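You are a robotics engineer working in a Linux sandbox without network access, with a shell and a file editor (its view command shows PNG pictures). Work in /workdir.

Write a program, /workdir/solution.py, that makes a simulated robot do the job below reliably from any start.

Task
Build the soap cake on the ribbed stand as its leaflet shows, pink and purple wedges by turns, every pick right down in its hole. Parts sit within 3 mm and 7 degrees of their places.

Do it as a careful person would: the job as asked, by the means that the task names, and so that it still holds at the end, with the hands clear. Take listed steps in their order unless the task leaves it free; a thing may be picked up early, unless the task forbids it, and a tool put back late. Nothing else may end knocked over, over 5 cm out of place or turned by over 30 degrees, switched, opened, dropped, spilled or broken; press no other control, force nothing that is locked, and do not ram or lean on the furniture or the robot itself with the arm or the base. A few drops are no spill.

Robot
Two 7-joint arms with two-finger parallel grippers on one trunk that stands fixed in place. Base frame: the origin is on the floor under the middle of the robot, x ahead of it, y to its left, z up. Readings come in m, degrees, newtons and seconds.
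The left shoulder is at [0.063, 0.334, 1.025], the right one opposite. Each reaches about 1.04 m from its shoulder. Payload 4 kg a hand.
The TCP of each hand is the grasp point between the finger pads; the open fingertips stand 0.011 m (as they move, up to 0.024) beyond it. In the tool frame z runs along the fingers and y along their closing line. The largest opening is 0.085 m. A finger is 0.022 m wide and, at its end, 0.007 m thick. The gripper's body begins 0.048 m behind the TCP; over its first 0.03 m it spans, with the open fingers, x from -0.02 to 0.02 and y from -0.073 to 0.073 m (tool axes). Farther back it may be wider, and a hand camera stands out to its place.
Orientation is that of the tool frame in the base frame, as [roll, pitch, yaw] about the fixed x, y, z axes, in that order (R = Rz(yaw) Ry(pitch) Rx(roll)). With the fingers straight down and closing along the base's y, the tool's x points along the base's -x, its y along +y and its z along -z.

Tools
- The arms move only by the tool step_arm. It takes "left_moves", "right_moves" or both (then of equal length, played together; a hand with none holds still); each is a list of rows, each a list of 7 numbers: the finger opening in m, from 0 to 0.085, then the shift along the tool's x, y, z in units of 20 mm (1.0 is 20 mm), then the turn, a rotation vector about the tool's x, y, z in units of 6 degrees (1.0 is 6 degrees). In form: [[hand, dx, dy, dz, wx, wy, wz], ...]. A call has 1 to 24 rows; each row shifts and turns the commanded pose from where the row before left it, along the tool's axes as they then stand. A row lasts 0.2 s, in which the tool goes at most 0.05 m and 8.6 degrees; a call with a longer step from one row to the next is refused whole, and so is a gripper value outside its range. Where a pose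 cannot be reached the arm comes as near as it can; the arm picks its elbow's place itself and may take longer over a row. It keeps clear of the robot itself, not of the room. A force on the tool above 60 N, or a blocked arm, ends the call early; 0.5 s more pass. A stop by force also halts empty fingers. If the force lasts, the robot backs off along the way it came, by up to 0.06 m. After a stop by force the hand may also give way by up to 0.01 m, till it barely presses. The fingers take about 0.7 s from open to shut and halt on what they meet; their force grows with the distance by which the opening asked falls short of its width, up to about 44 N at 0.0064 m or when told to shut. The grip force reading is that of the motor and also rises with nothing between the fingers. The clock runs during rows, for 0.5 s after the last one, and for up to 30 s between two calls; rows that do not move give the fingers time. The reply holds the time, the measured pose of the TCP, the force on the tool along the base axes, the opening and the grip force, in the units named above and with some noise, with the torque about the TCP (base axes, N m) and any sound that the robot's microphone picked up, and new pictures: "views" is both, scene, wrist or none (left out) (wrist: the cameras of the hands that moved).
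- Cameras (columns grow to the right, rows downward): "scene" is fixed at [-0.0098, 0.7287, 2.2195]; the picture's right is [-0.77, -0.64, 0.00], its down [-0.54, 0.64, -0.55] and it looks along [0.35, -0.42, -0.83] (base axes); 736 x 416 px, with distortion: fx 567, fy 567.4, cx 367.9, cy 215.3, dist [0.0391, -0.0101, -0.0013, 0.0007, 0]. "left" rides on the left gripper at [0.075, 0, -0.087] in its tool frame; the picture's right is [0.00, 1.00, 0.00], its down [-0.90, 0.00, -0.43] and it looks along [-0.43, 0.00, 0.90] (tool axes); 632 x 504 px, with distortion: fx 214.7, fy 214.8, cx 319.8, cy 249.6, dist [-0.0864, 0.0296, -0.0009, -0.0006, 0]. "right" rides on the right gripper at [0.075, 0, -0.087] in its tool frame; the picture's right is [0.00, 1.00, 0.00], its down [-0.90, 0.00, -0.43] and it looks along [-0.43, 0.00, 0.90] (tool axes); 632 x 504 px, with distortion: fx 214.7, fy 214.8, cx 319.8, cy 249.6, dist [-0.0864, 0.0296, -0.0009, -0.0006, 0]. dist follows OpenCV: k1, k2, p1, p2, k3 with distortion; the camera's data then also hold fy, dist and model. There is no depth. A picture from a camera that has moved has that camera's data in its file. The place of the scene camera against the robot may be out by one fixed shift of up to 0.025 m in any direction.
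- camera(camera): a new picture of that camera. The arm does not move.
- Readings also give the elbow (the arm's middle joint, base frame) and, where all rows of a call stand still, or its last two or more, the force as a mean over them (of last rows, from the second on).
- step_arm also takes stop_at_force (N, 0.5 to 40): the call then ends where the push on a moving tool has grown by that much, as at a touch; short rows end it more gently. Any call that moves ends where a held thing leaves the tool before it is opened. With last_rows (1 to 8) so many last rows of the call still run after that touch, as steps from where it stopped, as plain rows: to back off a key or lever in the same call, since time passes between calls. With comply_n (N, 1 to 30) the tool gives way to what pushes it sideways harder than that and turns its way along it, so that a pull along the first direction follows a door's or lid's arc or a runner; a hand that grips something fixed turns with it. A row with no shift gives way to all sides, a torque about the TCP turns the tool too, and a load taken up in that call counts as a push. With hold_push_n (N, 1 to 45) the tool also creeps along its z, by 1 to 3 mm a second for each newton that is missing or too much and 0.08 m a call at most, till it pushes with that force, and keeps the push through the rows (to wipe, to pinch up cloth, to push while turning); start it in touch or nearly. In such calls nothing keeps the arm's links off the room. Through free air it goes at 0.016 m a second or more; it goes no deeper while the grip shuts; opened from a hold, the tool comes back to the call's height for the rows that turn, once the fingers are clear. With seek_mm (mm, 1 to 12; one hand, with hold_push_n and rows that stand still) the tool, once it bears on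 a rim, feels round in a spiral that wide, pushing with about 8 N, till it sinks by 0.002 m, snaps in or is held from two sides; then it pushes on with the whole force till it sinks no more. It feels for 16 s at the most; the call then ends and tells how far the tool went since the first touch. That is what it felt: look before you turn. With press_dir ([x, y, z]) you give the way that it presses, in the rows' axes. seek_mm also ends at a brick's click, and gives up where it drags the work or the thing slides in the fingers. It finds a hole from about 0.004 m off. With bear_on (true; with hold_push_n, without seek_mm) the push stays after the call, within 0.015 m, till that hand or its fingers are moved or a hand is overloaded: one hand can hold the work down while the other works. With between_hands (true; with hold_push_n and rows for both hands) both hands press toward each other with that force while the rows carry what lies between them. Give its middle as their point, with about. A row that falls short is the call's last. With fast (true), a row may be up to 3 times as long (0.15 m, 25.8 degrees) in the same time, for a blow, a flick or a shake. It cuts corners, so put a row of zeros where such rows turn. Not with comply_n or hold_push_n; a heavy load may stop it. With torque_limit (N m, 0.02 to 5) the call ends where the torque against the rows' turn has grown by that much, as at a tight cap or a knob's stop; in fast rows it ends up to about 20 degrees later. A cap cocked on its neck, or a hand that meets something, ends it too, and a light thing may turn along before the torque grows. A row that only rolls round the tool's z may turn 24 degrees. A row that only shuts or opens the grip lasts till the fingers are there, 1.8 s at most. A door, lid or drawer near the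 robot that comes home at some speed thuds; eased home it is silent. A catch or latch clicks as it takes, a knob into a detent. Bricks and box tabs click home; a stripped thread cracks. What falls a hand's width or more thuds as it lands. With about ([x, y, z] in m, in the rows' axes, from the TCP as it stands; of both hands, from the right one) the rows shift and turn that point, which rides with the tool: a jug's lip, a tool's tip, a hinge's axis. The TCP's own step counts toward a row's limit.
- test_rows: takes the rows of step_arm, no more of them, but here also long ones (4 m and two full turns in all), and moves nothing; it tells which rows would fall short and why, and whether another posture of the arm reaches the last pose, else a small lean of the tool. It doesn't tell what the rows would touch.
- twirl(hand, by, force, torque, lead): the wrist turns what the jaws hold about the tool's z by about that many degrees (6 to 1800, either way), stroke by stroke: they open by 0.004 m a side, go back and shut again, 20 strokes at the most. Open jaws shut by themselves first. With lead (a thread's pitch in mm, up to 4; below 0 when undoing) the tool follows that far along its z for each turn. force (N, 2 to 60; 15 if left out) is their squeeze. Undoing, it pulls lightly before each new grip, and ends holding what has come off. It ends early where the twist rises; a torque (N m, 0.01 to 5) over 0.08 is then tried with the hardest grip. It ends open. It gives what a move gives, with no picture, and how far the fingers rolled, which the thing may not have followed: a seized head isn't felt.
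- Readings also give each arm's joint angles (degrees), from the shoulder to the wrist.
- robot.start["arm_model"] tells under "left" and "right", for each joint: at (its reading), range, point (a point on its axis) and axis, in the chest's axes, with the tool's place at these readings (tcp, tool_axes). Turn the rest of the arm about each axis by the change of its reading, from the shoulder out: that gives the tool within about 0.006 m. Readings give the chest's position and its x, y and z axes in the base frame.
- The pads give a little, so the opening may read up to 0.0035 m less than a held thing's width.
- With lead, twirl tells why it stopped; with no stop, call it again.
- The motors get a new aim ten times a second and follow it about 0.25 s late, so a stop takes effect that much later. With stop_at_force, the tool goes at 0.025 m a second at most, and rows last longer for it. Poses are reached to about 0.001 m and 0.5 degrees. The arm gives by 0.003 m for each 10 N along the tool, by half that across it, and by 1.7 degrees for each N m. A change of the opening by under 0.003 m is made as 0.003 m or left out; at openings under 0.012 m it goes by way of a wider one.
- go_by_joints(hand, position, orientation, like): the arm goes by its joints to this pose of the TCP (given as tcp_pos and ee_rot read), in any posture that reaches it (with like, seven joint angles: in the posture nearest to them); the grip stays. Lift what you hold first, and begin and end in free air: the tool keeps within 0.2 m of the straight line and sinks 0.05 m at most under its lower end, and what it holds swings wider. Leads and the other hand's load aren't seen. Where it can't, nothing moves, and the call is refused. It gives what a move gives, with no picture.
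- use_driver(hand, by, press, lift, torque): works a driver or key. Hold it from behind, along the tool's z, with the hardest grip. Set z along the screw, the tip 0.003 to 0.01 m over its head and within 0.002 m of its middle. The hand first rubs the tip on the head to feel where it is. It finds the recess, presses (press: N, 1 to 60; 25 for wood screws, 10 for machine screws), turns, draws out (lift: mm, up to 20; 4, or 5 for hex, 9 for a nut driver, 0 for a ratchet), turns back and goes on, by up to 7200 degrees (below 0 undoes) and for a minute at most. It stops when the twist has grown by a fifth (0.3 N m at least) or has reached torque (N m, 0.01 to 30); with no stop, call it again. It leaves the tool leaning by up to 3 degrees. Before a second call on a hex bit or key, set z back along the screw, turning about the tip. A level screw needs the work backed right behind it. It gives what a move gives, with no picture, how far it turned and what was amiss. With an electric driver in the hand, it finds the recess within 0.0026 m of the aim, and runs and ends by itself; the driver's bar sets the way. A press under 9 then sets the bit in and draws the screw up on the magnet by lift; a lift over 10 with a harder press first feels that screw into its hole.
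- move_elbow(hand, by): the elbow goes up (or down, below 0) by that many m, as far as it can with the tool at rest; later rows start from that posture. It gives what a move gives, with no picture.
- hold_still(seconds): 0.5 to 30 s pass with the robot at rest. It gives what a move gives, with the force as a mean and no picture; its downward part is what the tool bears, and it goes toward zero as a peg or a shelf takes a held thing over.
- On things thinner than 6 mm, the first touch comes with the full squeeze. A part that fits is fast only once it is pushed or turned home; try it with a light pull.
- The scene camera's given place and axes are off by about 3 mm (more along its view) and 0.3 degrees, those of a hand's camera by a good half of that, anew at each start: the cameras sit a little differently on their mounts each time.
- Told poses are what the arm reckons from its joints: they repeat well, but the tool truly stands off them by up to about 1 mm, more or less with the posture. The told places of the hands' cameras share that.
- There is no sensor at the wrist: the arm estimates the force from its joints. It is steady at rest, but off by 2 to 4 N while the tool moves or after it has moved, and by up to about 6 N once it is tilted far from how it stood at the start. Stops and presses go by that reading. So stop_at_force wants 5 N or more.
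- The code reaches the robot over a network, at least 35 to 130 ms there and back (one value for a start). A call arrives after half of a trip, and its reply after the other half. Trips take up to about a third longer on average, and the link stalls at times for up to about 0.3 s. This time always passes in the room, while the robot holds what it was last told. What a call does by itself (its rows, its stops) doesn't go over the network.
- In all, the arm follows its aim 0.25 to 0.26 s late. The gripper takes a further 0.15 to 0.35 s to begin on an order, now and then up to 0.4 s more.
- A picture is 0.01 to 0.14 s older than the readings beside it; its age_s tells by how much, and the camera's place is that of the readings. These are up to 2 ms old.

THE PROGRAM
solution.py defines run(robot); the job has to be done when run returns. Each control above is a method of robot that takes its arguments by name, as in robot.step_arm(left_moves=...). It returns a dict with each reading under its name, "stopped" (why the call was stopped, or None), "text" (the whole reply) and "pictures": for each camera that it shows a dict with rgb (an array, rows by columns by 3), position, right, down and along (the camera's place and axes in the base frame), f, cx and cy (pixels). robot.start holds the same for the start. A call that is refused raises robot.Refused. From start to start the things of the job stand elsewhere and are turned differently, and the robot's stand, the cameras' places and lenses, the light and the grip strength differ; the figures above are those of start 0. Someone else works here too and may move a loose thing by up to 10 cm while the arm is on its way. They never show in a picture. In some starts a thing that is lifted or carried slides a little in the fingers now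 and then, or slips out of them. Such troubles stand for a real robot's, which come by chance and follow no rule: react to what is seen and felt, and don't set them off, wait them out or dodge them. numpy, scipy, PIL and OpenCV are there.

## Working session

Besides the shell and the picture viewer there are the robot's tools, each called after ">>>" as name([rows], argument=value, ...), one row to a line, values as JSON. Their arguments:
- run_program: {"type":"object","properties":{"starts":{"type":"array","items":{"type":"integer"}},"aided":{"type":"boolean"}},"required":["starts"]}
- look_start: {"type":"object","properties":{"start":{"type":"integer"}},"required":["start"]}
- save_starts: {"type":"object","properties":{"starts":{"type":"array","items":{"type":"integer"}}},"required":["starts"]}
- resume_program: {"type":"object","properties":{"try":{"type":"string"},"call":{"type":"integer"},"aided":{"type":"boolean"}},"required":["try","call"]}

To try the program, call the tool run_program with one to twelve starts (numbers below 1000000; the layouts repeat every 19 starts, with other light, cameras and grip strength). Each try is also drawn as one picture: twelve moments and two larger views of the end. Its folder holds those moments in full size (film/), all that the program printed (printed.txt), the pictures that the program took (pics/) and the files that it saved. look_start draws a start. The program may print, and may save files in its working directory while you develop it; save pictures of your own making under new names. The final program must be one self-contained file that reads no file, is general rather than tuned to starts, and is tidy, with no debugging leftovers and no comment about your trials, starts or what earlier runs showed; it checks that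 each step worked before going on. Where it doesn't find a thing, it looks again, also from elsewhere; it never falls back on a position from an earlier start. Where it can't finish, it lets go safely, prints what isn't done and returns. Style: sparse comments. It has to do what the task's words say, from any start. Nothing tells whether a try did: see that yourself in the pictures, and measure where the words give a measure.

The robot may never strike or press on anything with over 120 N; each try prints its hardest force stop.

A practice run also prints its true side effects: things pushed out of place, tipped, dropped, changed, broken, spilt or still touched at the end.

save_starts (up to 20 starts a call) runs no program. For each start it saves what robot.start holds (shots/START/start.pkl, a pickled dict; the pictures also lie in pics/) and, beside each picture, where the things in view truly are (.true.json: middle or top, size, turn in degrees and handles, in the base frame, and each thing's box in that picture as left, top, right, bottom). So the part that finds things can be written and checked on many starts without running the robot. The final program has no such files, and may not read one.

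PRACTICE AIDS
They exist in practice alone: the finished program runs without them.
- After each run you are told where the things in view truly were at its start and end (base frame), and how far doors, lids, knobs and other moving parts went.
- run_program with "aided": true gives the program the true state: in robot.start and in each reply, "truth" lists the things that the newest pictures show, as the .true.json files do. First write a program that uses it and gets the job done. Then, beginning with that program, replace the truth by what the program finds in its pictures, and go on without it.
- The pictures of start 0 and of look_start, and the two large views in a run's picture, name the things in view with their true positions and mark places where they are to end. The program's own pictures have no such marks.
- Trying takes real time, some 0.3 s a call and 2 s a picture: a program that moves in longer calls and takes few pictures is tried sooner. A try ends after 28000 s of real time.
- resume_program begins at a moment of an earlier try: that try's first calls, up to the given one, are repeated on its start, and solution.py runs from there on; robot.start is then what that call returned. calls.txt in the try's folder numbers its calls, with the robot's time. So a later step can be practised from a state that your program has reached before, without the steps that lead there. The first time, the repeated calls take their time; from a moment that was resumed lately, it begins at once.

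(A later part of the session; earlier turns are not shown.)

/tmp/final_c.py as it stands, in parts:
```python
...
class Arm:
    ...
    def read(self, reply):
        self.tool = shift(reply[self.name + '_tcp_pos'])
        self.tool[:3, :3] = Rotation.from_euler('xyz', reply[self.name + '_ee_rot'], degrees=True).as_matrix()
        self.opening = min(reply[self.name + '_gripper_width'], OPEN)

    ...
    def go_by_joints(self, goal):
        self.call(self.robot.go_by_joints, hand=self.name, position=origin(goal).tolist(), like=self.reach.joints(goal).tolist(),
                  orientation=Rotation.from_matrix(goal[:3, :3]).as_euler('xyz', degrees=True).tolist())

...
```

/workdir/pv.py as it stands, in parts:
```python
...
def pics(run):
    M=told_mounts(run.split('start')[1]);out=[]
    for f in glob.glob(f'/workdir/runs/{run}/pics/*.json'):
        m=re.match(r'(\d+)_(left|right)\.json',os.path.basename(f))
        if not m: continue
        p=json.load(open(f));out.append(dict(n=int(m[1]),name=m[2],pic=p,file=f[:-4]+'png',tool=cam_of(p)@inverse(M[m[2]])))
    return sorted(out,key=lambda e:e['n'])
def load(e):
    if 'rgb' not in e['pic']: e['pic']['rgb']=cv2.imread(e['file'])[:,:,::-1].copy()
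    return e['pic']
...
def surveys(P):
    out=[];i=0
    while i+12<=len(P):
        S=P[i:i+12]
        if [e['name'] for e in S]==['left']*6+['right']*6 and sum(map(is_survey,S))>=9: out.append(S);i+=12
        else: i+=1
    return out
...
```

```bash
cd /workdir && export OMP_NUM_THREADS=1 OPENBLAS_NUM_THREADS=1; python ends2.py 021; python - <<'E'
import sys; sys.argv=['x']
from pv import *
for s in (63,64,70,72,80,99):
    print(s,[S[0]['n'] for S in surveys(pics(f'021_start{s}'))])
E
```

```text
021_start59 2 surveys tall [ 0.7 -0.4  0.5] tilt 0.4 s 0.30 | fluted [ 0.8 -0.1  0.7] tilt 0.3 s 0.55 | big [0.5 0.1 0.9] tilt 2.0 s 0.63
021_start63 3 surveys tall [ 0.9 -0.1 -1.1] tilt 0.6 s 0.33 | fluted [ 1.2 -0.5 -0.4] tilt 0.3 s 0.58 | big [ 1.3 -0.3  0.1] tilt 0.7 s 0.40
021_start64 3 surveys tall [ 0.2  0.1 -0.7] tilt 0.1 s 0.32 | fluted [ 0.9 -0.  -0.7] tilt 1.0 s 0.56 | big [ 1.1  0.1 -0.4] tilt 1.8 s 0.67
021_start67 2 surveys tall [ 0.9 -0.9 -1.2] tilt 0.2 s 0.36 | fluted [ 1.1 -0.9  0.5] tilt 0.1 s 0.49 | big [ 1.6 -0.6  0.5] tilt 0.8 s 0.63
021_start70 3 surveys tall [ 0.3 -0.9 -1.7] tilt 0.2 s 0.32 | fluted [ 0.9 -1.1  0. ] tilt 1.8 s 0.51 | big [ 1.3 -1.4  0.4] tilt 2.8 s 0.53
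021_start72 3 surveys tall [ 0.9  0.5 -0. ] tilt 0.7 s 0.26 | fluted [-0.4  0.7  2.3] tilt 1.3 s 0.54 | big [-0.1  0.9  2.7] tilt 2.8 s 0.50
021_start74 2 surveys tall [0.6 0.  0.2] tilt 0.5 s 0.33 | fluted [1.5 0.1 0.9] tilt 0.8 s 0.49 | big [ 1.5 -0.7 -0.2] tilt 2.2 s 0.61
021_start77 2 surveys tall [-0.6  0.3 -1.1] tilt 0.1 s 0.32 | fluted [-1.   0.9 -1. ] tilt 1.9 s 0.52 | big [-1.2  0.5 -0.4] tilt 1.8 s 0.72
021_start80 3 surveys tall [ 0.1  0.2 -0. ] tilt 0.6 s 0.32 | fluted [-0.4 -0.1  0.7] tilt 0.5 s 0.59 | big [0.3 0.5 1.2] tilt 2.9 s 0.60
021_start99 5 surveys tall [ 0.6 -0.2 -0.6] tilt 0.5 s 0.34 | fluted [ 0.6  0.5 -0.1] tilt 0.2 s 0.53 | big [ 1.   0.3 -0.7] tilt 1.5 s 0.64
63 [6, 63, 736]
64 [6, 641, 768]
70 [6, 651, 785]
72 [6, 622, 757]
80 [6, 442, 751]
99 [6, 641, 681, 856, 1015]
```

View /workdir/v/ends.png

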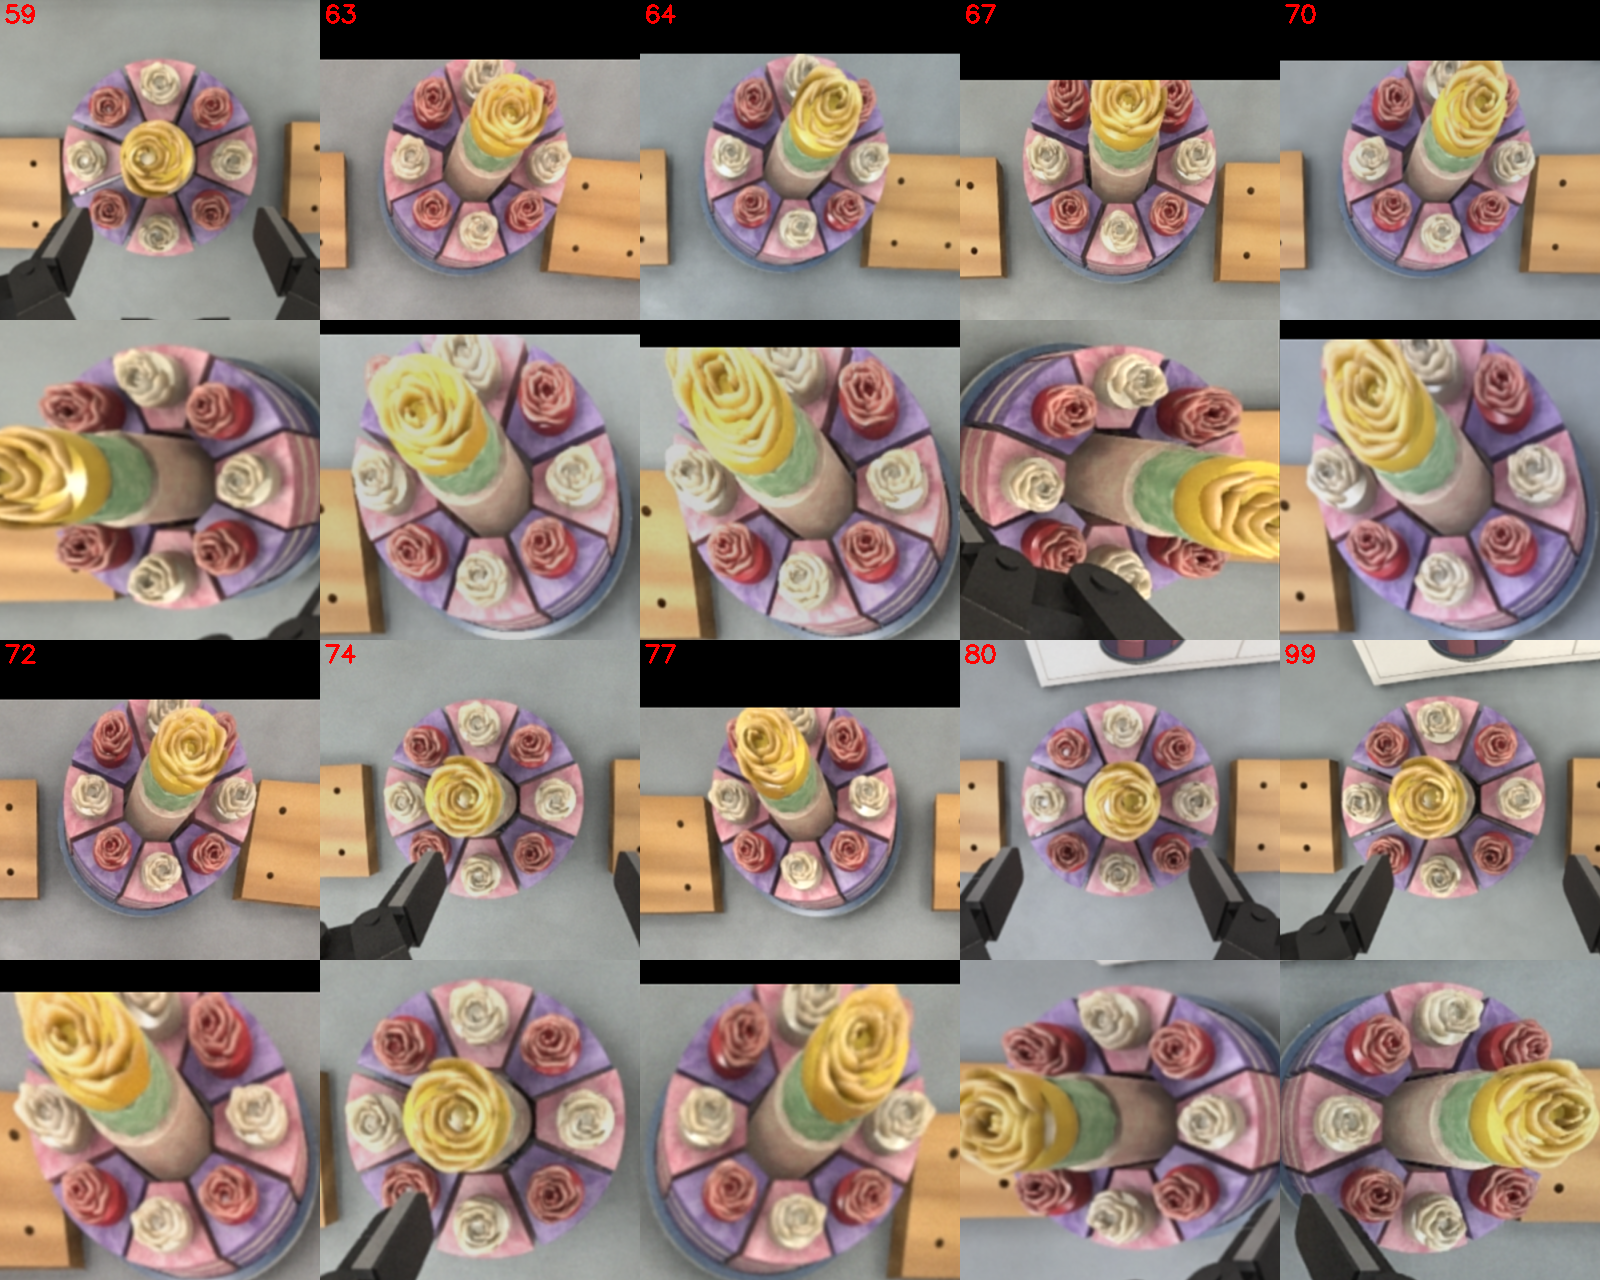

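```bash
cd /workdir && md5sum solution.py /tmp/final_c.py && ls runs | tail -15 && tail -5 runs/021_start72/calls.txt && tail -20 runs/021_start72/printed.txt && ls runs/021_start72
```

```text
25a12270bfda698133fe464e01208ab6  solution.py
25a12270bfda698133fe464e01208ab6  /tmp/final_c.py
018_start56
018_start57
018_start58
018_start61
020_start61
021_start59
021_start63
021_start64
021_start67
021_start70
021_start72
021_start74
021_start77
021_start80
021_start99
722 1319.8 s step_arm
723 1320.6 s step_arm
724 1325.0 s step_arm
725 1328.1 s step_arm
726 1329.4 s go_by_joints
the tall round soap is not where it was
The cake is built.
calls.txt
film
film.png
pics
printed.txt
solution.py
```

```bash
cd /workdir && cat > solution.py <<'E'
def run(robot):
    seen = {}
    for cam in ("scene", "left", "right"):
        r = robot.camera(camera=cam)
        for t in r.get("truth", []) or []:
            print(cam, {k: v for k, v in t.items() if k not in ("box", "boxes")} if isinstance(t, dict) else t)
E
sed -n 1,5p runs/021_start72/calls.txt; ls runs/021_start72/pics | tail -12
```

```text
1 6.4 s go_by_joints
2 12.9 s go_by_joints
3 14.9 s step_arm
4 15.7 s step_arm
5 18.5 s step_arm
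771_right.json
771_right.png
773_right.json
773_right.png
775_right.json
775_right.png
777_right.json
777_right.png
779_right.json
779_right.png
781_right.json
781_right.png
```

>>> resume_program(try="021_start72", call=724, aided=true)

```text
start 72: the program ran to its end; ended at 1325 s after 3 calls; force stops 0; side effects: none; picture: runs/023_start72/film.png
truly, at the start (base frame, m): pink soap wedge middle [0.547, 0.097, 0.762], turned -2.0 degrees; cream soap peony middle [0.65, 0.156, 0.761], turned -90.0 degrees; pink soap wedge middle [0.533, 0.172, 0.762], turned 101.0 degrees; cream soap peony middle [0.887, 0.208, 0.755], turned -49.0 degrees; pink soap wedge middle [0.547, 0.247, 0.762], turned 3.0 degrees; cream soap peony middle [0.711, 0.353, 0.755], turned 114.0 degrees; pink soap wedge middle [0.532, 0.337, 0.762], turned 171.0 degrees; cream soap peony middle [0.716, 0.222, 0.761], turned 120.0 degrees; purple soap wedge middle [0.526, -0.067, 0.762], turned 5.0 degrees; red soap peony middle [0.651, -0.13, 0.761], turned -94.0 degrees; purple soap wedge middle [0.567, -0.153, 0.762], turned -89.0 degrees; red soap peony middle [0.826, -0.153, 0.755], turned -126.0 degrees; purple soap wedge middle [0.544, -0.252, 0.762], turned -90.0 degrees; red soap peony middle [0.653, -0.336, 0.755], turned -123.0 degrees; purple soap wedge middle [0.562, -0.324, 0.762], turned 102.0 degrees; red soap peony middle [0.746, -0.249, 0.753], turned -87.0 degrees
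truly, at the end (base frame, m): pink soap wedge middle [0.691, -0.04, 0.792], turned -90.0 degrees; cream soap peony middle [0.692, 0.072, 0.818], turned 49.0 degrees; pink soap wedge middle [0.635, 0.015, 0.792], turned -180.0 degrees; cream soap peony middle [0.749, 0.015, 0.818], turned -136.0 degrees; pink soap wedge middle [0.747, 0.015, 0.792], turned 0.0 degrees; cream soap peony middle [0.692, -0.043, 0.818], turned 57.0 degrees; pink soap wedge middle [0.691, 0.07, 0.792], turned 90.0 degrees; cream soap peony middle [0.634, 0.016, 0.818], turned 88.0 degrees; purple soap wedge middle [0.731, 0.054, 0.792], turned 45.0 degrees; red soap peony middle [0.65, -0.025, 0.818], turned 11.0 degrees; purple soap wedge middle [0.652, 0.054, 0.792], turned 135.0 degrees; red soap peony middle [0.73, -0.024, 0.818], turned -89.0 degrees; purple soap wedge middle [0.73, -0.023, 0.792], turned -45.0 degrees; red soap peony middle [0.651, 0.055, 0.818], turned -90.0 degrees; purple soap wedge middle [0.651, -0.024, 0.792], turned -135.0 degrees; tall round soap middle [0.691, 0.016, 0.807], turned -27.0 degrees
3, 0.033, 0.03], 'yaw': -102.0, 'tilt': 0, 'foot_top_z': [0.803, 0.833]}
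right {'name': 'pink soap wedge', 'centre': [0.691, -0.04, 0.792], 'size': [0.05, 0.058, 0.045], 'yaw': -90.0, 'tilt': 0, 'foot_top_z': [0.77, 0.815]}
right {'name': 'cream soap peony', 'centre': [0.692, 0.072, 0.818], 'size': [0.033, 0.033, 0.03], 'yaw': 49.0, 'tilt': 0, 'foot_top_z': [0.803, 0.833]}
right {'name': 'pink soap wedge', 'centre': [0.635, 0.015, 0.792], 'size': [0.05, 0.058, 0.045], 'yaw': -180.0, 'tilt': 0, 'foot_top_z': [0.77, 0.815]}
right {'name': 'cream soap peony', 'centre': [0.749, 0.015, 0.818], 'size': [0.033, 0.033, 0.03], 'yaw': -136.0, 'tilt': 0, 'foot_top_z': [0.803, 0.833]}
right {'name': 'pink soap wedge', 'centre': [0.747, 0.015, 0.792], 'size': [0.05, 0.058, 0.045], 'yaw': 0.0, 'tilt': 0, 'foot_top_z': [0.77, 0.815]}
right {'name': 'cream soap peony', 'centre': [0.692, -0.043, 0.818], 'size': [0.033, 0.033, 0.03], 'yaw': 57.0, 'tilt': 0, 'foot_top_z': [0.803, 0.833]}
right {'name': 'pink soap wedge', 'centre': [0.691, 0.07, 0.792], 'size': [0.05, 0.058, 0.045], 'yaw': 90.0, 'tilt': 0, 'foot_top_z': [0.77, 0.815]}
right {'name': 'cream soap peony', 'centre': [0.634, 0.016, 0.818], 'size': [0.033, 0.033, 0.03], 'yaw': 88.0, 'tilt': 0, 'foot_top_z': [0.803, 0.833]}
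right {'name': 'purple soap wedge', 'centre': [0.731, 0.054, 0.792], 'size': [0.05, 0.058, 0.045], 'yaw': 45.0, 'tilt': 0, 'foot_top_z': [0.77, 0.815]}
right {'name': 'red soap peony', 'centre': [0.65, -0.025, 0.818], 'size': [0.033, 0.033, 0.03], 'yaw': 11.0, 'tilt': 0, 'foot_top_z': [0.803, 0.833]}
right {'name': 'purple soap wedge', 'centre': [0.652, 0.054, 0.792], 'size': [0.05, 0.058, 0.045], 'yaw': 135.0, 'tilt': 0, 'foot_top_z': [0.77, 0.815]}
right {'name': 'red soap peony', 'centre': [0.73, -0.024, 0.818], 'size': [0.033, 0.033, 0.03], 'yaw': -89.0, 'tilt': 0, 'foot_top_z': [0.803, 0.833]}
right {'name': 'purple soap wedge', 'centre': [0.73, -0.023, 0.792], 'size': [0.05, 0.058, 0.045], 'yaw': -45.0, 'tilt': 0, 'foot_top_z': [0.77, 0.815]}
right {'name': 'red soap peony', 'centre': [0.651, 0.055, 0.818], 'size': [0.033, 0.033, 0.03], 'yaw': -90.0, 'tilt': 0, 'foot_top_z': [0.803, 0.833]}
right {'name': 'purple soap wedge', 'centre': [0.651, -0.024, 0.792], 'size': [0.05, 0.058, 0.045], 'yaw': -135.0, 'tilt': 0, 'foot_top_z': [0.77, 0.815]}
right {'name': 'tall round soap', 'centre': [0.691, 0.016, 0.807], 'size': [0.05, 0.05, 0.075], 'yaw': -27.0, 'tilt': 0, 'foot_top_z': [0.77, 0.845]}
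```

```bash
cd /workdir && cp solution.py /tmp/look_only.py && cp /tmp/final_c.py solution.py && md5sum solution.py && cut -c1-150 runs/023_start72/printed.txt | grep -v -E "wedge|peony" ; cut -d' ' -f1 runs/023_start72/printed.txt | sort | uniq -c; ls runs/023_start72/pics; cat ends2.py
```

```text
25a12270bfda698133fe464e01208ab6  solution.py
right {'name': 'tall round soap', 'centre': [0.691, 0.016, 0.807], 'size': [0.05, 0.05, 0.075], 'yaw': -27.0, 'tilt': 0, 'foot_top_z': [0.77, 0.845]}
     16 left
     16 right
     16 scene
784_scene.json
784_scene.png
785_left.json
785_left.png
786_right.json
786_right.png
from pv import *
# ends2.py RUN [starts]: the finished cakes from the last survey, with the measured top three
ims=[]
for d in sorted(glob.glob(f'runs/{sys.argv[1]}*'),key=lambda d:int(d.split('start')[1])):
    if sys.argv[2:] and d.split('start')[1] not in sys.argv[2:]: continue
    SS=surveys(pics(d[5:]));C=calib(SS[0]);V=views(SS[-1],C);st=Survey(V).stand();c=origin(st.pose)+0.05*Z
    P=c+np.array([[.08,0,0],[-.08,0,0],[0,.08,0],[0,-.08,0],[0,0,0],[0,0,.05]])
    V1=sorted(V,key=lambda v:-v.shows(P).sum()+np.linalg.norm(v.eye-c))
    V2=sorted(V,key=lambda v:-v.shows(P).sum()+abs(angle(v.eye-c,Z)-52)/30)
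    a=cv2.resize(draw(V1[0],[],c,140,2),(320,320),interpolation=cv2.INTER_AREA)
    b=cv2.resize(draw(V2[0],[],c,100,3),(320,320),interpolation=cv2.INTER_AREA)
    cv2.putText(a,d.split('start')[1],(4,22),0,0.8,(0,0,255),2);ims.append(np.vstack([a,b]))
    out=[]
    for k,h in((CORE,0),(GREEN,75),(YELLOW,93)):
        p=raised(st.pose,h*MM);bl=[(YELLOW.body,raised(st.pose,.093))] if k is not YELLOW else []
        f=match(steepest(V,origin(p),5),k,p,(3,3,3,3,3,3),bl);out.append(f'{k.name.split()[0]} {((origin(f.pose)-origin(p))*1000).round(1)} tilt {angle(f.pose[:3,2],Z):.1f} s {f.score:.2f}')
    print(d[5:],len(SS),'surveys',' | '.join(out))
ims+=[0*ims[0]]*(-len(ims)%5)
cv2.imwrite('v/ends.png',np.vstack([np.hstack(ims[i:i+5]) for i in range(0,len(ims),5)]))
```

View /workdir/runs/023_start72/film.png

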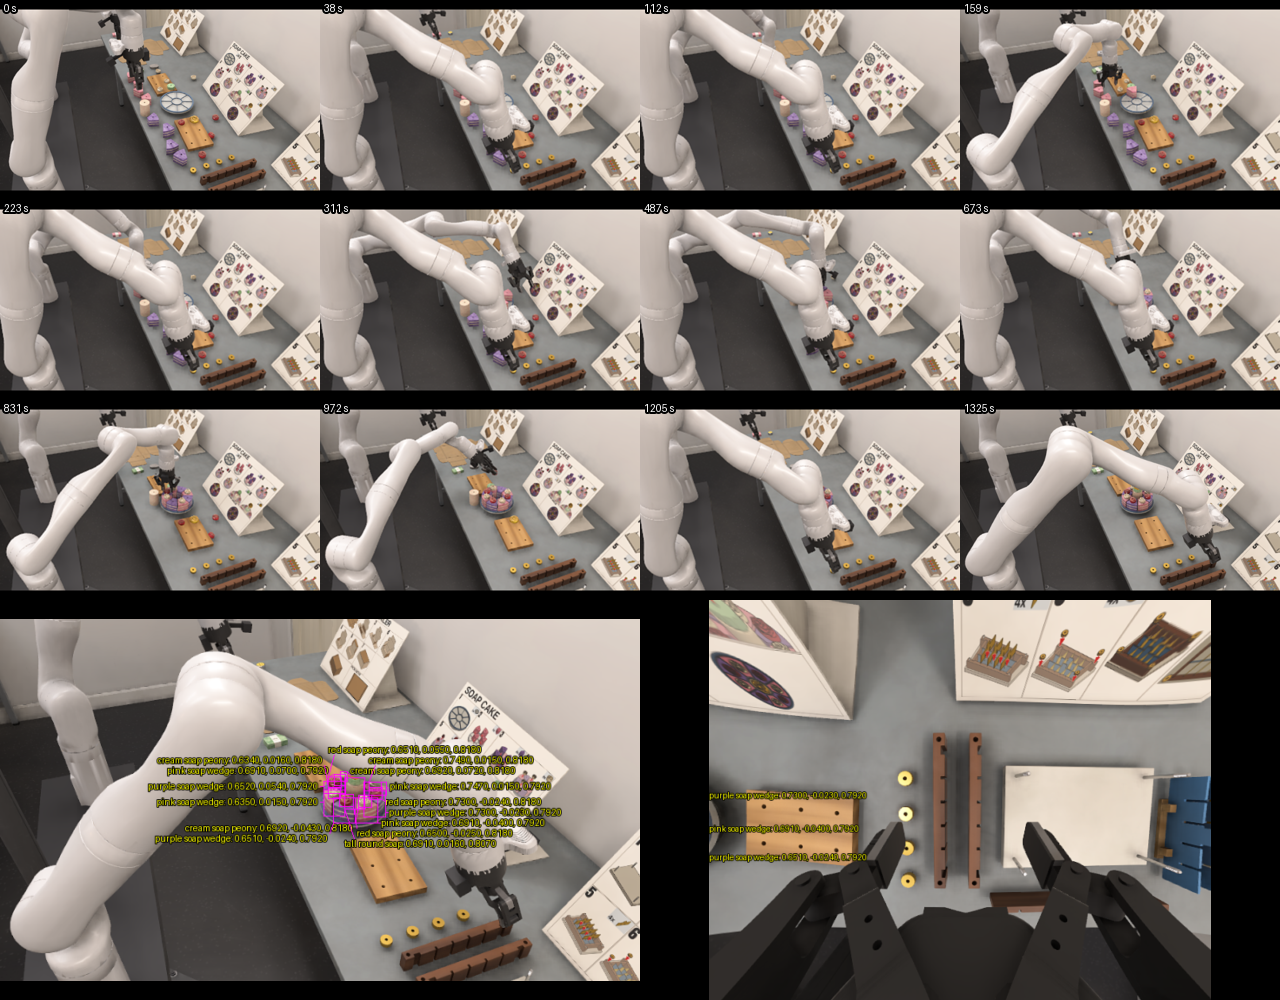

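```bash
cd /workdir && cat > solution.py <<'E'
import numpy as np
from scipy.spatial.transform import Rotation as Rot
def run(robot):
    r = robot.start
    print(r["right_tcp_pos"], r["right_ee_rot"])
    R = Rot.from_euler("xyz", r["right_ee_rot"], degrees=True).as_matrix()
    def shift(d, n):
        s = R.T @ np.array(d) / 0.02 / n
        return robot.step_arm(right_moves=[[0.085, *map(float, s), 0, 0, 0]] * n, views="wrist")
    up = 0.95 - r["right_tcp_pos"][2]
    if up > 0:
        shift([0, 0, up], 6)
    for i in range(10):
        r = shift([0, 0.018, 0], 1)
        T = r.get("truth") or []
        print(i, np.round(r["right_tcp_pos"], 3), len(T), [(t["name"], t["centre"], t.get("tilt"), t["foot_top_z"]) for t in T if "wedge" not in t["name"] and not t["name"].startswith(("red", "cream"))])
E
```

```text
(no output)
```

>>> resume_program(try="021_start72", call=724, aided=true)

```text
start 72: the program ran to its end; ended at 1335 s after 11 calls; force stops 0; side effects: none; picture: runs/024_start72/film.png
truly, at the start (base frame, m): pink soap wedge middle [0.547, 0.097, 0.762], turned -2.0 degrees; cream soap peony middle [0.65, 0.156, 0.761], turned -90.0 degrees; pink soap wedge middle [0.533, 0.172, 0.762], turned 101.0 degrees; cream soap peony middle [0.887, 0.208, 0.755], turned -49.0 degrees; pink soap wedge middle [0.547, 0.247, 0.762], turned 3.0 degrees; cream soap peony middle [0.711, 0.353, 0.755], turned 114.0 degrees; pink soap wedge middle [0.532, 0.337, 0.762], turned 171.0 degrees; cream soap peony middle [0.716, 0.222, 0.761], turned 120.0 degrees; purple soap wedge middle [0.526, -0.067, 0.762], turned 5.0 degrees; red soap peony middle [0.651, -0.13, 0.761], turned -94.0 degrees; purple soap wedge middle [0.567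, -0.153, 0.762], turned -89.0 degrees; red soap peony middle [0.826, -0.153, 0.755], turned -126.0 degrees; purple soap wedge middle [0.544, -0.252, 0.762], turned -90.0 degrees; red soap peony middle [0.653, -0.336, 0.755], turned -123.0 degrees; purple soap wedge middle [0.562, -0.324, 0.762], turned 102.0 degrees; red soap peony middle [0.746, -0.249, 0.753], turned -87.0 degrees
truly, at the end (base frame, m): pink soap wedge middle [0.691, -0.04, 0.792], turned -90.0 degrees; cream soap peony middle [0.692, 0.072, 0.818], turned 49.0 degrees; pink soap wedge middle [0.635, 0.015, 0.792], turned -180.0 degrees; cream soap peony middle [0.749, 0.015, 0.818], turned -136.0 degrees; pink soap wedge middle [0.747, 0.015, 0.792], turned 0.0 degrees; cream soap peony middle [0.692, -0.043, 0.818], turned 57.0 degrees; pink soap wedge middle [0.691, 0.07, 0.792], turned 90.0 degrees; cream soap peony middle [0.634, 0.016, 0.818], turned 88.0 degrees; purple soap wedge middle [0.731, 0.054, 0.792], turned 45.0 degrees; red soap peony middle [0.65, -0.025, 0.818], turned 11.0 degrees; purple soap wedge middle [0.652, 0.054, 0.792], turned 135.0 degrees; red soap peony middle [0.73, -0.024, 0.818], turned -89.0 degrees; purple soap wedge middle [0.73, -0.023, 0.792], turned -45.0 degrees; red soap peony middle [0.651, 0.055, 0.818], turned -90.0 degrees; purple soap wedge middle [0.651, -0.024, 0.792], turned -135.0 degrees; red soap peony middle [0.732, 0.056, 0.818], turned -102.0 degrees
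[0.7149, -0.484, 0.9299] [-180.0, -22.0, 0.1]
0 [ 0.716 -0.466  0.95 ] 16 [('tall round soap', [0.691, 0.016, 0.807], 0, [0.77, 0.845]), ('long mold wall', [0.71, -0.447, 0.76], 0, [0.74, 0.78]), ('long mold wall', [0.71, -0.502, 0.76], 0, [0.74, 0.78])]
1 [ 0.716 -0.448  0.95 ] 16 [('tall round soap', [0.691, 0.016, 0.807], 0, [0.77, 0.845]), ('long mold wall', [0.71, -0.447, 0.76], 0, [0.74, 0.78])]
2 [ 0.715 -0.431  0.949] 16 [('tall round soap', [0.691, 0.016, 0.807], 0, [0.77, 0.845]), ('long mold wall', [0.71, -0.447, 0.76], 0, [0.74, 0.78])]
3 [ 0.715 -0.412  0.95 ] 16 [('tall round soap', [0.691, 0.016, 0.807], 0, [0.77, 0.845])]
4 [ 0.716 -0.394  0.95 ] 16 [('tall round soap', [0.691, 0.016, 0.807], 0, [0.77, 0.845])]
5 [ 0.715 -0.376  0.95 ] 16 []
6 [ 0.715 -0.358  0.95 ] 16 []
7 [ 0.715 -0.34   0.95 ] 16 []
8 [ 0.716 -0.322  0.95 ] 16 []
9 [ 0.715 -0.304  0.95 ] 16 []
```

```bash
cd /workdir && cp solution.py /tmp/look_only.py && cp /tmp/final_c.py solution.py && md5sum solution.py && cat $(ls -d runs/*start72 | tail -1)/printed.txt | cut -c1-420
```

```text
25a12270bfda698133fe464e01208ab6  solution.py
[0.7149, -0.484, 0.9299] [-180.0, -22.0, 0.1]
0 [ 0.716 -0.466  0.95 ] 16 [('tall round soap', [0.691, 0.016, 0.807], 0, [0.77, 0.845]), ('long mold wall', [0.71, -0.447, 0.76], 0, [0.74, 0.78]), ('long mold wall', [0.71, -0.502, 0.76], 0, [0.74, 0.78])]
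1 [ 0.716 -0.448  0.95 ] 16 [('tall round soap', [0.691, 0.016, 0.807], 0, [0.77, 0.845]), ('long mold wall', [0.71, -0.447, 0.76], 0, [0.74, 0.78])]
2 [ 0.715 -0.431  0.949] 16 [('tall round soap', [0.691, 0.016, 0.807], 0, [0.77, 0.845]), ('long mold wall', [0.71, -0.447, 0.76], 0, [0.74, 0.78])]
3 [ 0.715 -0.412  0.95 ] 16 [('tall round soap', [0.691, 0.016, 0.807], 0, [0.77, 0.845])]
4 [ 0.716 -0.394  0.95 ] 16 [('tall round soap', [0.691, 0.016, 0.807], 0, [0.77, 0.845])]
5 [ 0.715 -0.376  0.95 ] 16 []
6 [ 0.715 -0.358  0.95 ] 16 []
7 [ 0.715 -0.34   0.95 ] 16 []
8 [ 0.716 -0.322  0.95 ] 16 []
9 [ 0.715 -0.304  0.95 ] 16 []
```

```bash
cd /workdir && cat > solution.py <<'E'
import numpy as np
from scipy.spatial.transform import Rotation as Rot
def run(robot):
    def frame(down):
        a = np.radians(down)
        z = np.array([np.cos(a) * 0.35, np.cos(a) * 0.937, -np.sin(a)]); z /= np.linalg.norm(z)
        x = np.array([0, 0, 1.0]) - z * z[2]; x /= np.linalg.norm(x)
        return np.column_stack([x, np.cross(z, x), z])
    def show(r):
        T = r.get("truth") or []
        print(np.round(r["right_tcp_pos"], 3), len(T), [(t["name"], t["centre"], t.get("tilt"), t["foot_top_z"]) for t in T if "wedge" not in t["name"] and not t["name"].startswith(("red", "cream")) and "soap" in t["name"]])
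    R = frame(5)
    c = np.array([0.691, 0.016, 0])
    p = c - 0.16 * np.array([0.35, 0.937, 0]) + [0, 0, 1.0]
    robot.go_by_joints(hand="right", position=list(map(float, p)), orientation=list(map(float, Rot.from_matrix(R).as_euler("xyz", degrees=True))))
    def shift(d, n, g=0.085):
        s = R.T @ np.array(d) / 0.02 / n
        show(robot.step_arm(right_moves=[[g, *map(float, s), 0, 0, 0]] * n, views="wrist"))
    shift([0, 0, -0.06], 4, 0.0)
    for i in range(6):
        shift([0, 0, -0.018], 2, 0.0)
    shift([0.35 * 0.03, 0.937 * 0.03, 0], 3, 0.0)
    shift([0, 0, 0], 3, 0.04)
    shift([0, 0, 0], 3, 0.085)
E
```

```text
(no output)
```

>>> resume_program(try="021_start72", call=724, aided=true)

```text
start 72: the program ran to its end; ended at 1346 s after 11 calls; force stops 0; side effects: none; picture: runs/025_start72/film.png
truly, at the start (base frame, m): pink soap wedge middle [0.547, 0.097, 0.762], turned -2.0 degrees; cream soap peony middle [0.65, 0.156, 0.761], turned -90.0 degrees; pink soap wedge middle [0.533, 0.172, 0.762], turned 101.0 degrees; cream soap peony middle [0.887, 0.208, 0.755], turned -49.0 degrees; pink soap wedge middle [0.547, 0.247, 0.762], turned 3.0 degrees; cream soap peony middle [0.711, 0.353, 0.755], turned 114.0 degrees; pink soap wedge middle [0.532, 0.337, 0.762], turned 171.0 degrees; cream soap peony middle [0.716, 0.222, 0.761], turned 120.0 degrees; purple soap wedge middle [0.526, -0.067, 0.762], turned 5.0 degrees; red soap peony middle [0.651, -0.13, 0.761], turned -94.0 degrees; purple soap wedge middle [0.567, -0.153, 0.762], turned -89.0 degrees; red soap peony middle [0.826, -0.153, 0.755], turned -126.0 degrees; purple soap wedge middle [0.544, -0.252, 0.762], turned -90.0 degrees; red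 soap peony middle [0.653, -0.336, 0.755], turned -123.0 degrees; purple soap wedge middle [0.562, -0.324, 0.762], turned 102.0 degrees; red soap peony middle [0.746, -0.249, 0.753], turned -87.0 degrees
truly, at the end (base frame, m): pink soap wedge middle [0.691, -0.04, 0.792], turned -90.0 degrees; cream soap peony middle [0.692, 0.072, 0.818], turned 49.0 degrees; pink soap wedge middle [0.635, 0.015, 0.792], turned -180.0 degrees; cream soap peony middle [0.749, 0.015, 0.818], turned -136.0 degrees; pink soap wedge middle [0.747, 0.015, 0.792], turned 0.0 degrees; cream soap peony middle [0.692, -0.043, 0.818], turned 57.0 degrees; pink soap wedge middle [0.691, 0.07, 0.792], turned 90.0 degrees; cream soap peony middle [0.634, 0.016, 0.818], turned 88.0 degrees; purple soap wedge middle [0.731, 0.054, 0.792], turned 45.0 degrees; red soap peony middle [0.65, -0.025, 0.818], turned 11.0 degrees; purple soap wedge middle [0.652, 0.054, 0.792], turned 135.0 degrees; red soap peony middle [0.73, -0.024, 0.818], turned -89.0 degrees; purple soap wedge middle [0.73, -0.023, 0.792], turned -45.0 degrees; red soap peony middle [0.651, 0.055, 0.818], turned -90.0 degrees; purple soap wedge middle [0.651, -0.024, 0.792], turned -135.0 degrees; red soap peony middle [0.732, 0.056, 0.818], turned -102.0 degrees
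truly, parts that move: brown mailer right front ear turns from 90 (shut) to 0 (open) degrees: -0 at the start, -0 to -0 on the way, -0 at the end
[ 0.634 -0.134  0.94 ] 16 []
[ 0.635 -0.134  0.922] 16 []
[ 0.635 -0.134  0.904] 16 []
[ 0.635 -0.134  0.886] 16 []
[ 0.635 -0.134  0.868] 16 []
[ 0.635 -0.134  0.85 ] 16 []
[ 0.635 -0.134  0.831] 16 []
[ 0.646 -0.105  0.832] 16 []
[ 0.646 -0.105  0.832] 16 []
[ 0.646 -0.105  0.832] 16 []
```

```bash
cd /workdir && cp solution.py /tmp/look_only.py && cp /tmp/final_c.py solution.py && md5sum solution.py && D=$(ls -d runs/*start72 | tail -1) && cat $D/printed.txt | cut -c1-420; ls $D/pics | tail -4
```

```text
25a12270bfda698133fe464e01208ab6  solution.py
[ 0.634 -0.134  0.94 ] 16 []
[ 0.635 -0.134  0.922] 16 []
[ 0.635 -0.134  0.904] 16 []
[ 0.635 -0.134  0.886] 16 []
[ 0.635 -0.134  0.868] 16 []
[ 0.635 -0.134  0.85 ] 16 []
[ 0.635 -0.134  0.831] 16 []
[ 0.646 -0.105  0.832] 16 []
[ 0.646 -0.105  0.832] 16 []
[ 0.646 -0.105  0.832] 16 []
794_right.json
794_right.png
795_right.json
795_right.png
```

```bash
cd /workdir && cat > t40.py <<'E'
import json,cv2,numpy as np,sys
D='runs/025_start72/pics/'
out=[]
for n in (792,795):
    im=cv2.imread(f'{D}{n}_right.png');j=json.load(open(f'{D}{n}_right.json'))
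    if n==792: print({k:v for k,v in j.items()})
    R=np.array([j['right'],j['down'],j['along']]);p=np.array(j['position'])
    K=np.array([[j['f'],0,j['cx']],[0,j.get('fy',j['f']),j['cy']],[0,0,1.]]);d=np.array(j['dist'],float)
    pr=lambda P:cv2.projectPoints((np.atleast_2d(P)-p)@R.T,np.zeros(3),np.zeros(3),K,d)[0][:,0]
    c=pr([0.691,0.016,0.845])[0];x0,y0=int(c[0]-55),int(c[1]-55);S=6
    z=cv2.resize(im[y0:y0+110,x0:x0+110],None,fx=S,fy=S,interpolation=cv2.INTER_CUBIC)
    out.append(z)
cv2.imwrite('v/a.png',np.hstack(out))
E
python3 t40.py; grep -n -E "^(GREEN|YELLOW|CORE) ?=" -A4 solution.py | head -30
```

```text
{'position': [0.606, -0.209, 0.9135], 'right': [0.9386, -0.345, -0.0033], 'down': [-0.1767, -0.4729, -0.8633], 'along': [0.2962, 0.8109, -0.5048], 'f': 214.7, 'cx': 319.8, 'cy': 249.6, 'fy': 214.8, 'dist': [-0.0864, 0.0296, -0.0009, -0.0006, 0], 'model': 'radial', 'age_s': 0.04}
198:CORE = Kind('tall round soap', 'ivory', lathe([(25, 0), (25, 75)]), 50, hole=True)
199:GREEN = Kind('fluted green soap', 'green', lathe([(21.1, 0), (21.1, 18)]), 44, stem=True, hole=True)
200:YELLOW = Kind('big yellow peony', 'yellow', lathe([(21.3, 0), (21.5, 6), (19.5, 13.5), (15.5, 19.5), (9, 22)], 16), 44, stem=True)
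201-BOARD = Kind('board', 'wood', box((-60, 60), (-95, 95), (0, 18)))
202-STAND = stand_kind()
203-COUNTS = {CORE: 1, PINK: 4, PURPLE: 4, GREEN: 1, YELLOW: 1, RED: 4, CREAM: 4}
204-
```

View /workdir/v/a.png

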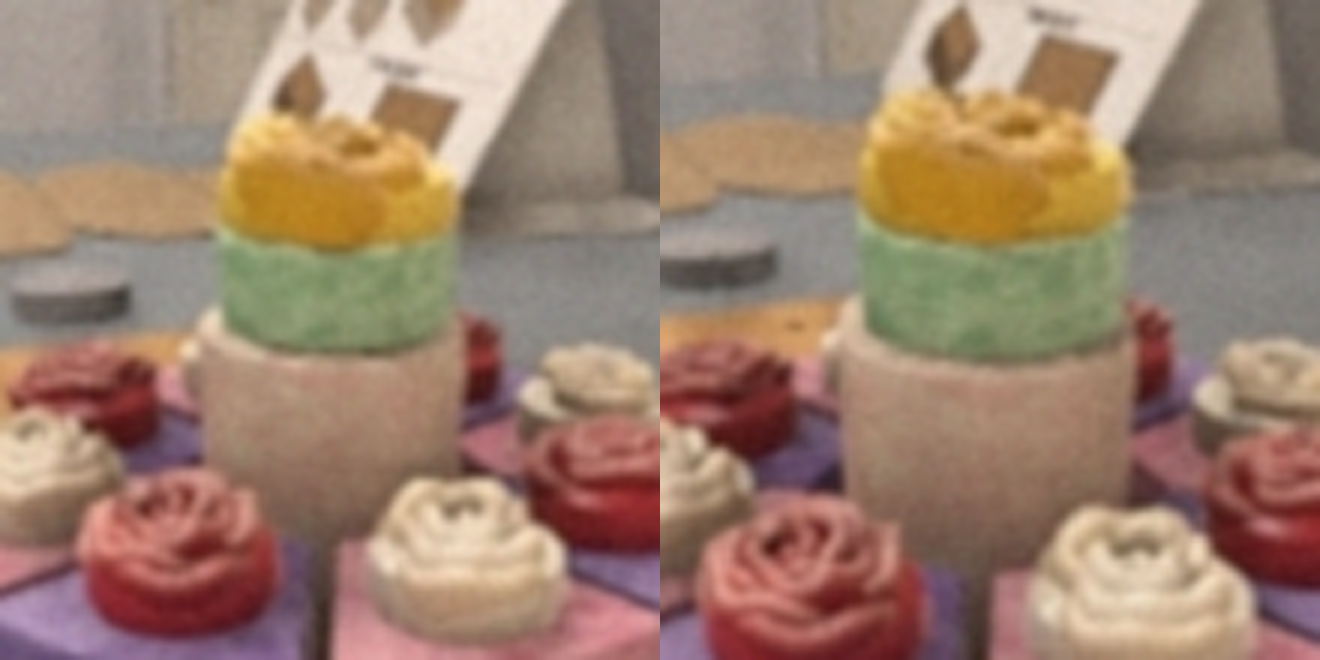

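```bash
cd /workdir && cat > t41.py <<'E'
import json,cv2,numpy as np
from scipy.ndimage import map_coordinates
D='runs/025_start72/pics/'
for n in (793,794,795):
    im=cv2.imread(f'{D}{n}_right.png').astype(float);j=json.load(open(f'{D}{n}_right.json'))
    R=np.array([j['right'],j['down'],j['along']]);p=np.array(j['position'])
    K=np.array([[j['f'],0,j['cx']],[0,j.get('fy',j['f']),j['cy']],[0,0,1.]]);d=np.array(j['dist'],float)
    pr=lambda P:cv2.projectPoints((np.atleast_2d(P)-p)@R.T,np.zeros(3),np.zeros(3),K,d)[0][:,0]
    c=np.array([0.691,0.016]);a0=np.arctan2(*(p[:2]-c)[::-1]);zs=np.arange(0.835,0.875,0.0001)
    def prof(r):
        acc=0
        for a in a0+np.radians(np.arange(-35,36,3)):
            q=pr(np.c_[np.full(len(zs),c[0]+r*np.cos(a)),np.full(len(zs),c[1]+r*np.sin(a)),zs])
            acc=acc+np.stack([map_coordinates(im[...,k],[q[:,1],q[:,0]],order=1) for k in range(3)],1)
        return acc/24
    P=prof(0.0211);g=(P[:,1]-P[:,2])/P.sum(1);mid=g[(zs>.851)&(zs<.857)].mean()
    lo=(g[zs<.839].mean()+mid)/2;hi=(g[zs>.869].mean()+mid)/2
    zb=zs[np.argmax(g>lo)];zt=zs[len(zs)-1-np.argmax(g[::-1]>hi)]
    Q=prof(0.025).sum(1);m=(zs>.840)&(zs<.848)
    print(n,'green lower edge %.1f upper edge %.1f mm'%(zb*1e3,zt*1e3),'| core profile',[(round(z*1e3),round(v)) for z,v in zip(zs[m][::10],Q[m][::10])])
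E
python3 t41.py; md5sum solution.py; python3 -c "import ast;ast.parse(open('solution.py').read());print('ok')"; grep -n -E "truth|open\(|imwrite|pickle" solution.py
```

```text
793 green lower edge 848.6 upper edge 866.4 mm | core profile [(840, 436), (841, 438), (842, 439), (843, 437), (844, 439), (845, 444), (846, 464), (847, 490)]
794 green lower edge 848.2 upper edge 866.1 mm | core profile [(840, 461), (841, 464), (842, 467), (843, 469), (844, 472), (845, 481), (846, 510), (847, 522)]
795 green lower edge 848.3 upper edge 866.1 mm | core profile [(840, 412), (841, 414), (842, 416), (843, 416), (844, 418), (845, 429), (846, 455), (847, 466)]
25a12270bfda698133fe464e01208ab6  solution.py
ok
```

```bash
cd /workdir && cat > solution.py <<'E'
import numpy as np
from scipy.spatial.transform import Rotation as Rot
def run(robot):
    def frame(down):
        a = np.radians(down)
        z = np.array([np.cos(a) * 0.35, np.cos(a) * 0.937, -np.sin(a)]); z /= np.linalg.norm(z)
        x = np.array([0, 0, 1.0]) - z * z[2]; x /= np.linalg.norm(x)
        return np.column_stack([x, np.cross(z, x), z])
    def show(r):
        T = r.get("truth") or []
        print(np.round(r["right_ee_rot"]), sum("wedge" in t["name"] or t["name"].startswith(("red", "cream")) for t in T), [(t["name"], t["centre"], t.get("tilt"), t["foot_top_z"]) if "soap" in t["name"] or "peony" in t["name"] else t["name"][:8] for t in T if "wedge" not in t["name"] and not t["name"].startswith(("red", "cream"))])
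    R = frame(0)
    c = np.array([0.691, 0.016, 0])
    p = c - 0.11 * np.array([0.35, 0.937, 0]) + [0, 0, 1.0]
    robot.go_by_joints(hand="right", position=list(map(float, p)), orientation=list(map(float, Rot.from_matrix(R).as_euler("xyz", degrees=True))))
    s = R.T @ np.array([0, 0, -0.07]) / 0.02 / 5
    show(robot.step_arm(right_moves=[[0.0, *map(float, s), 0, 0, 0]] * 5, views="wrist"))
    for i in range(9):
        s = R.T @ np.array([0, 0, 0.012]) / 0.02
        show(robot.step_arm(right_moves=[[0.0, *map(float, s), 0, 0, 0]], views="wrist"))
E
```

```text
(no output)
```

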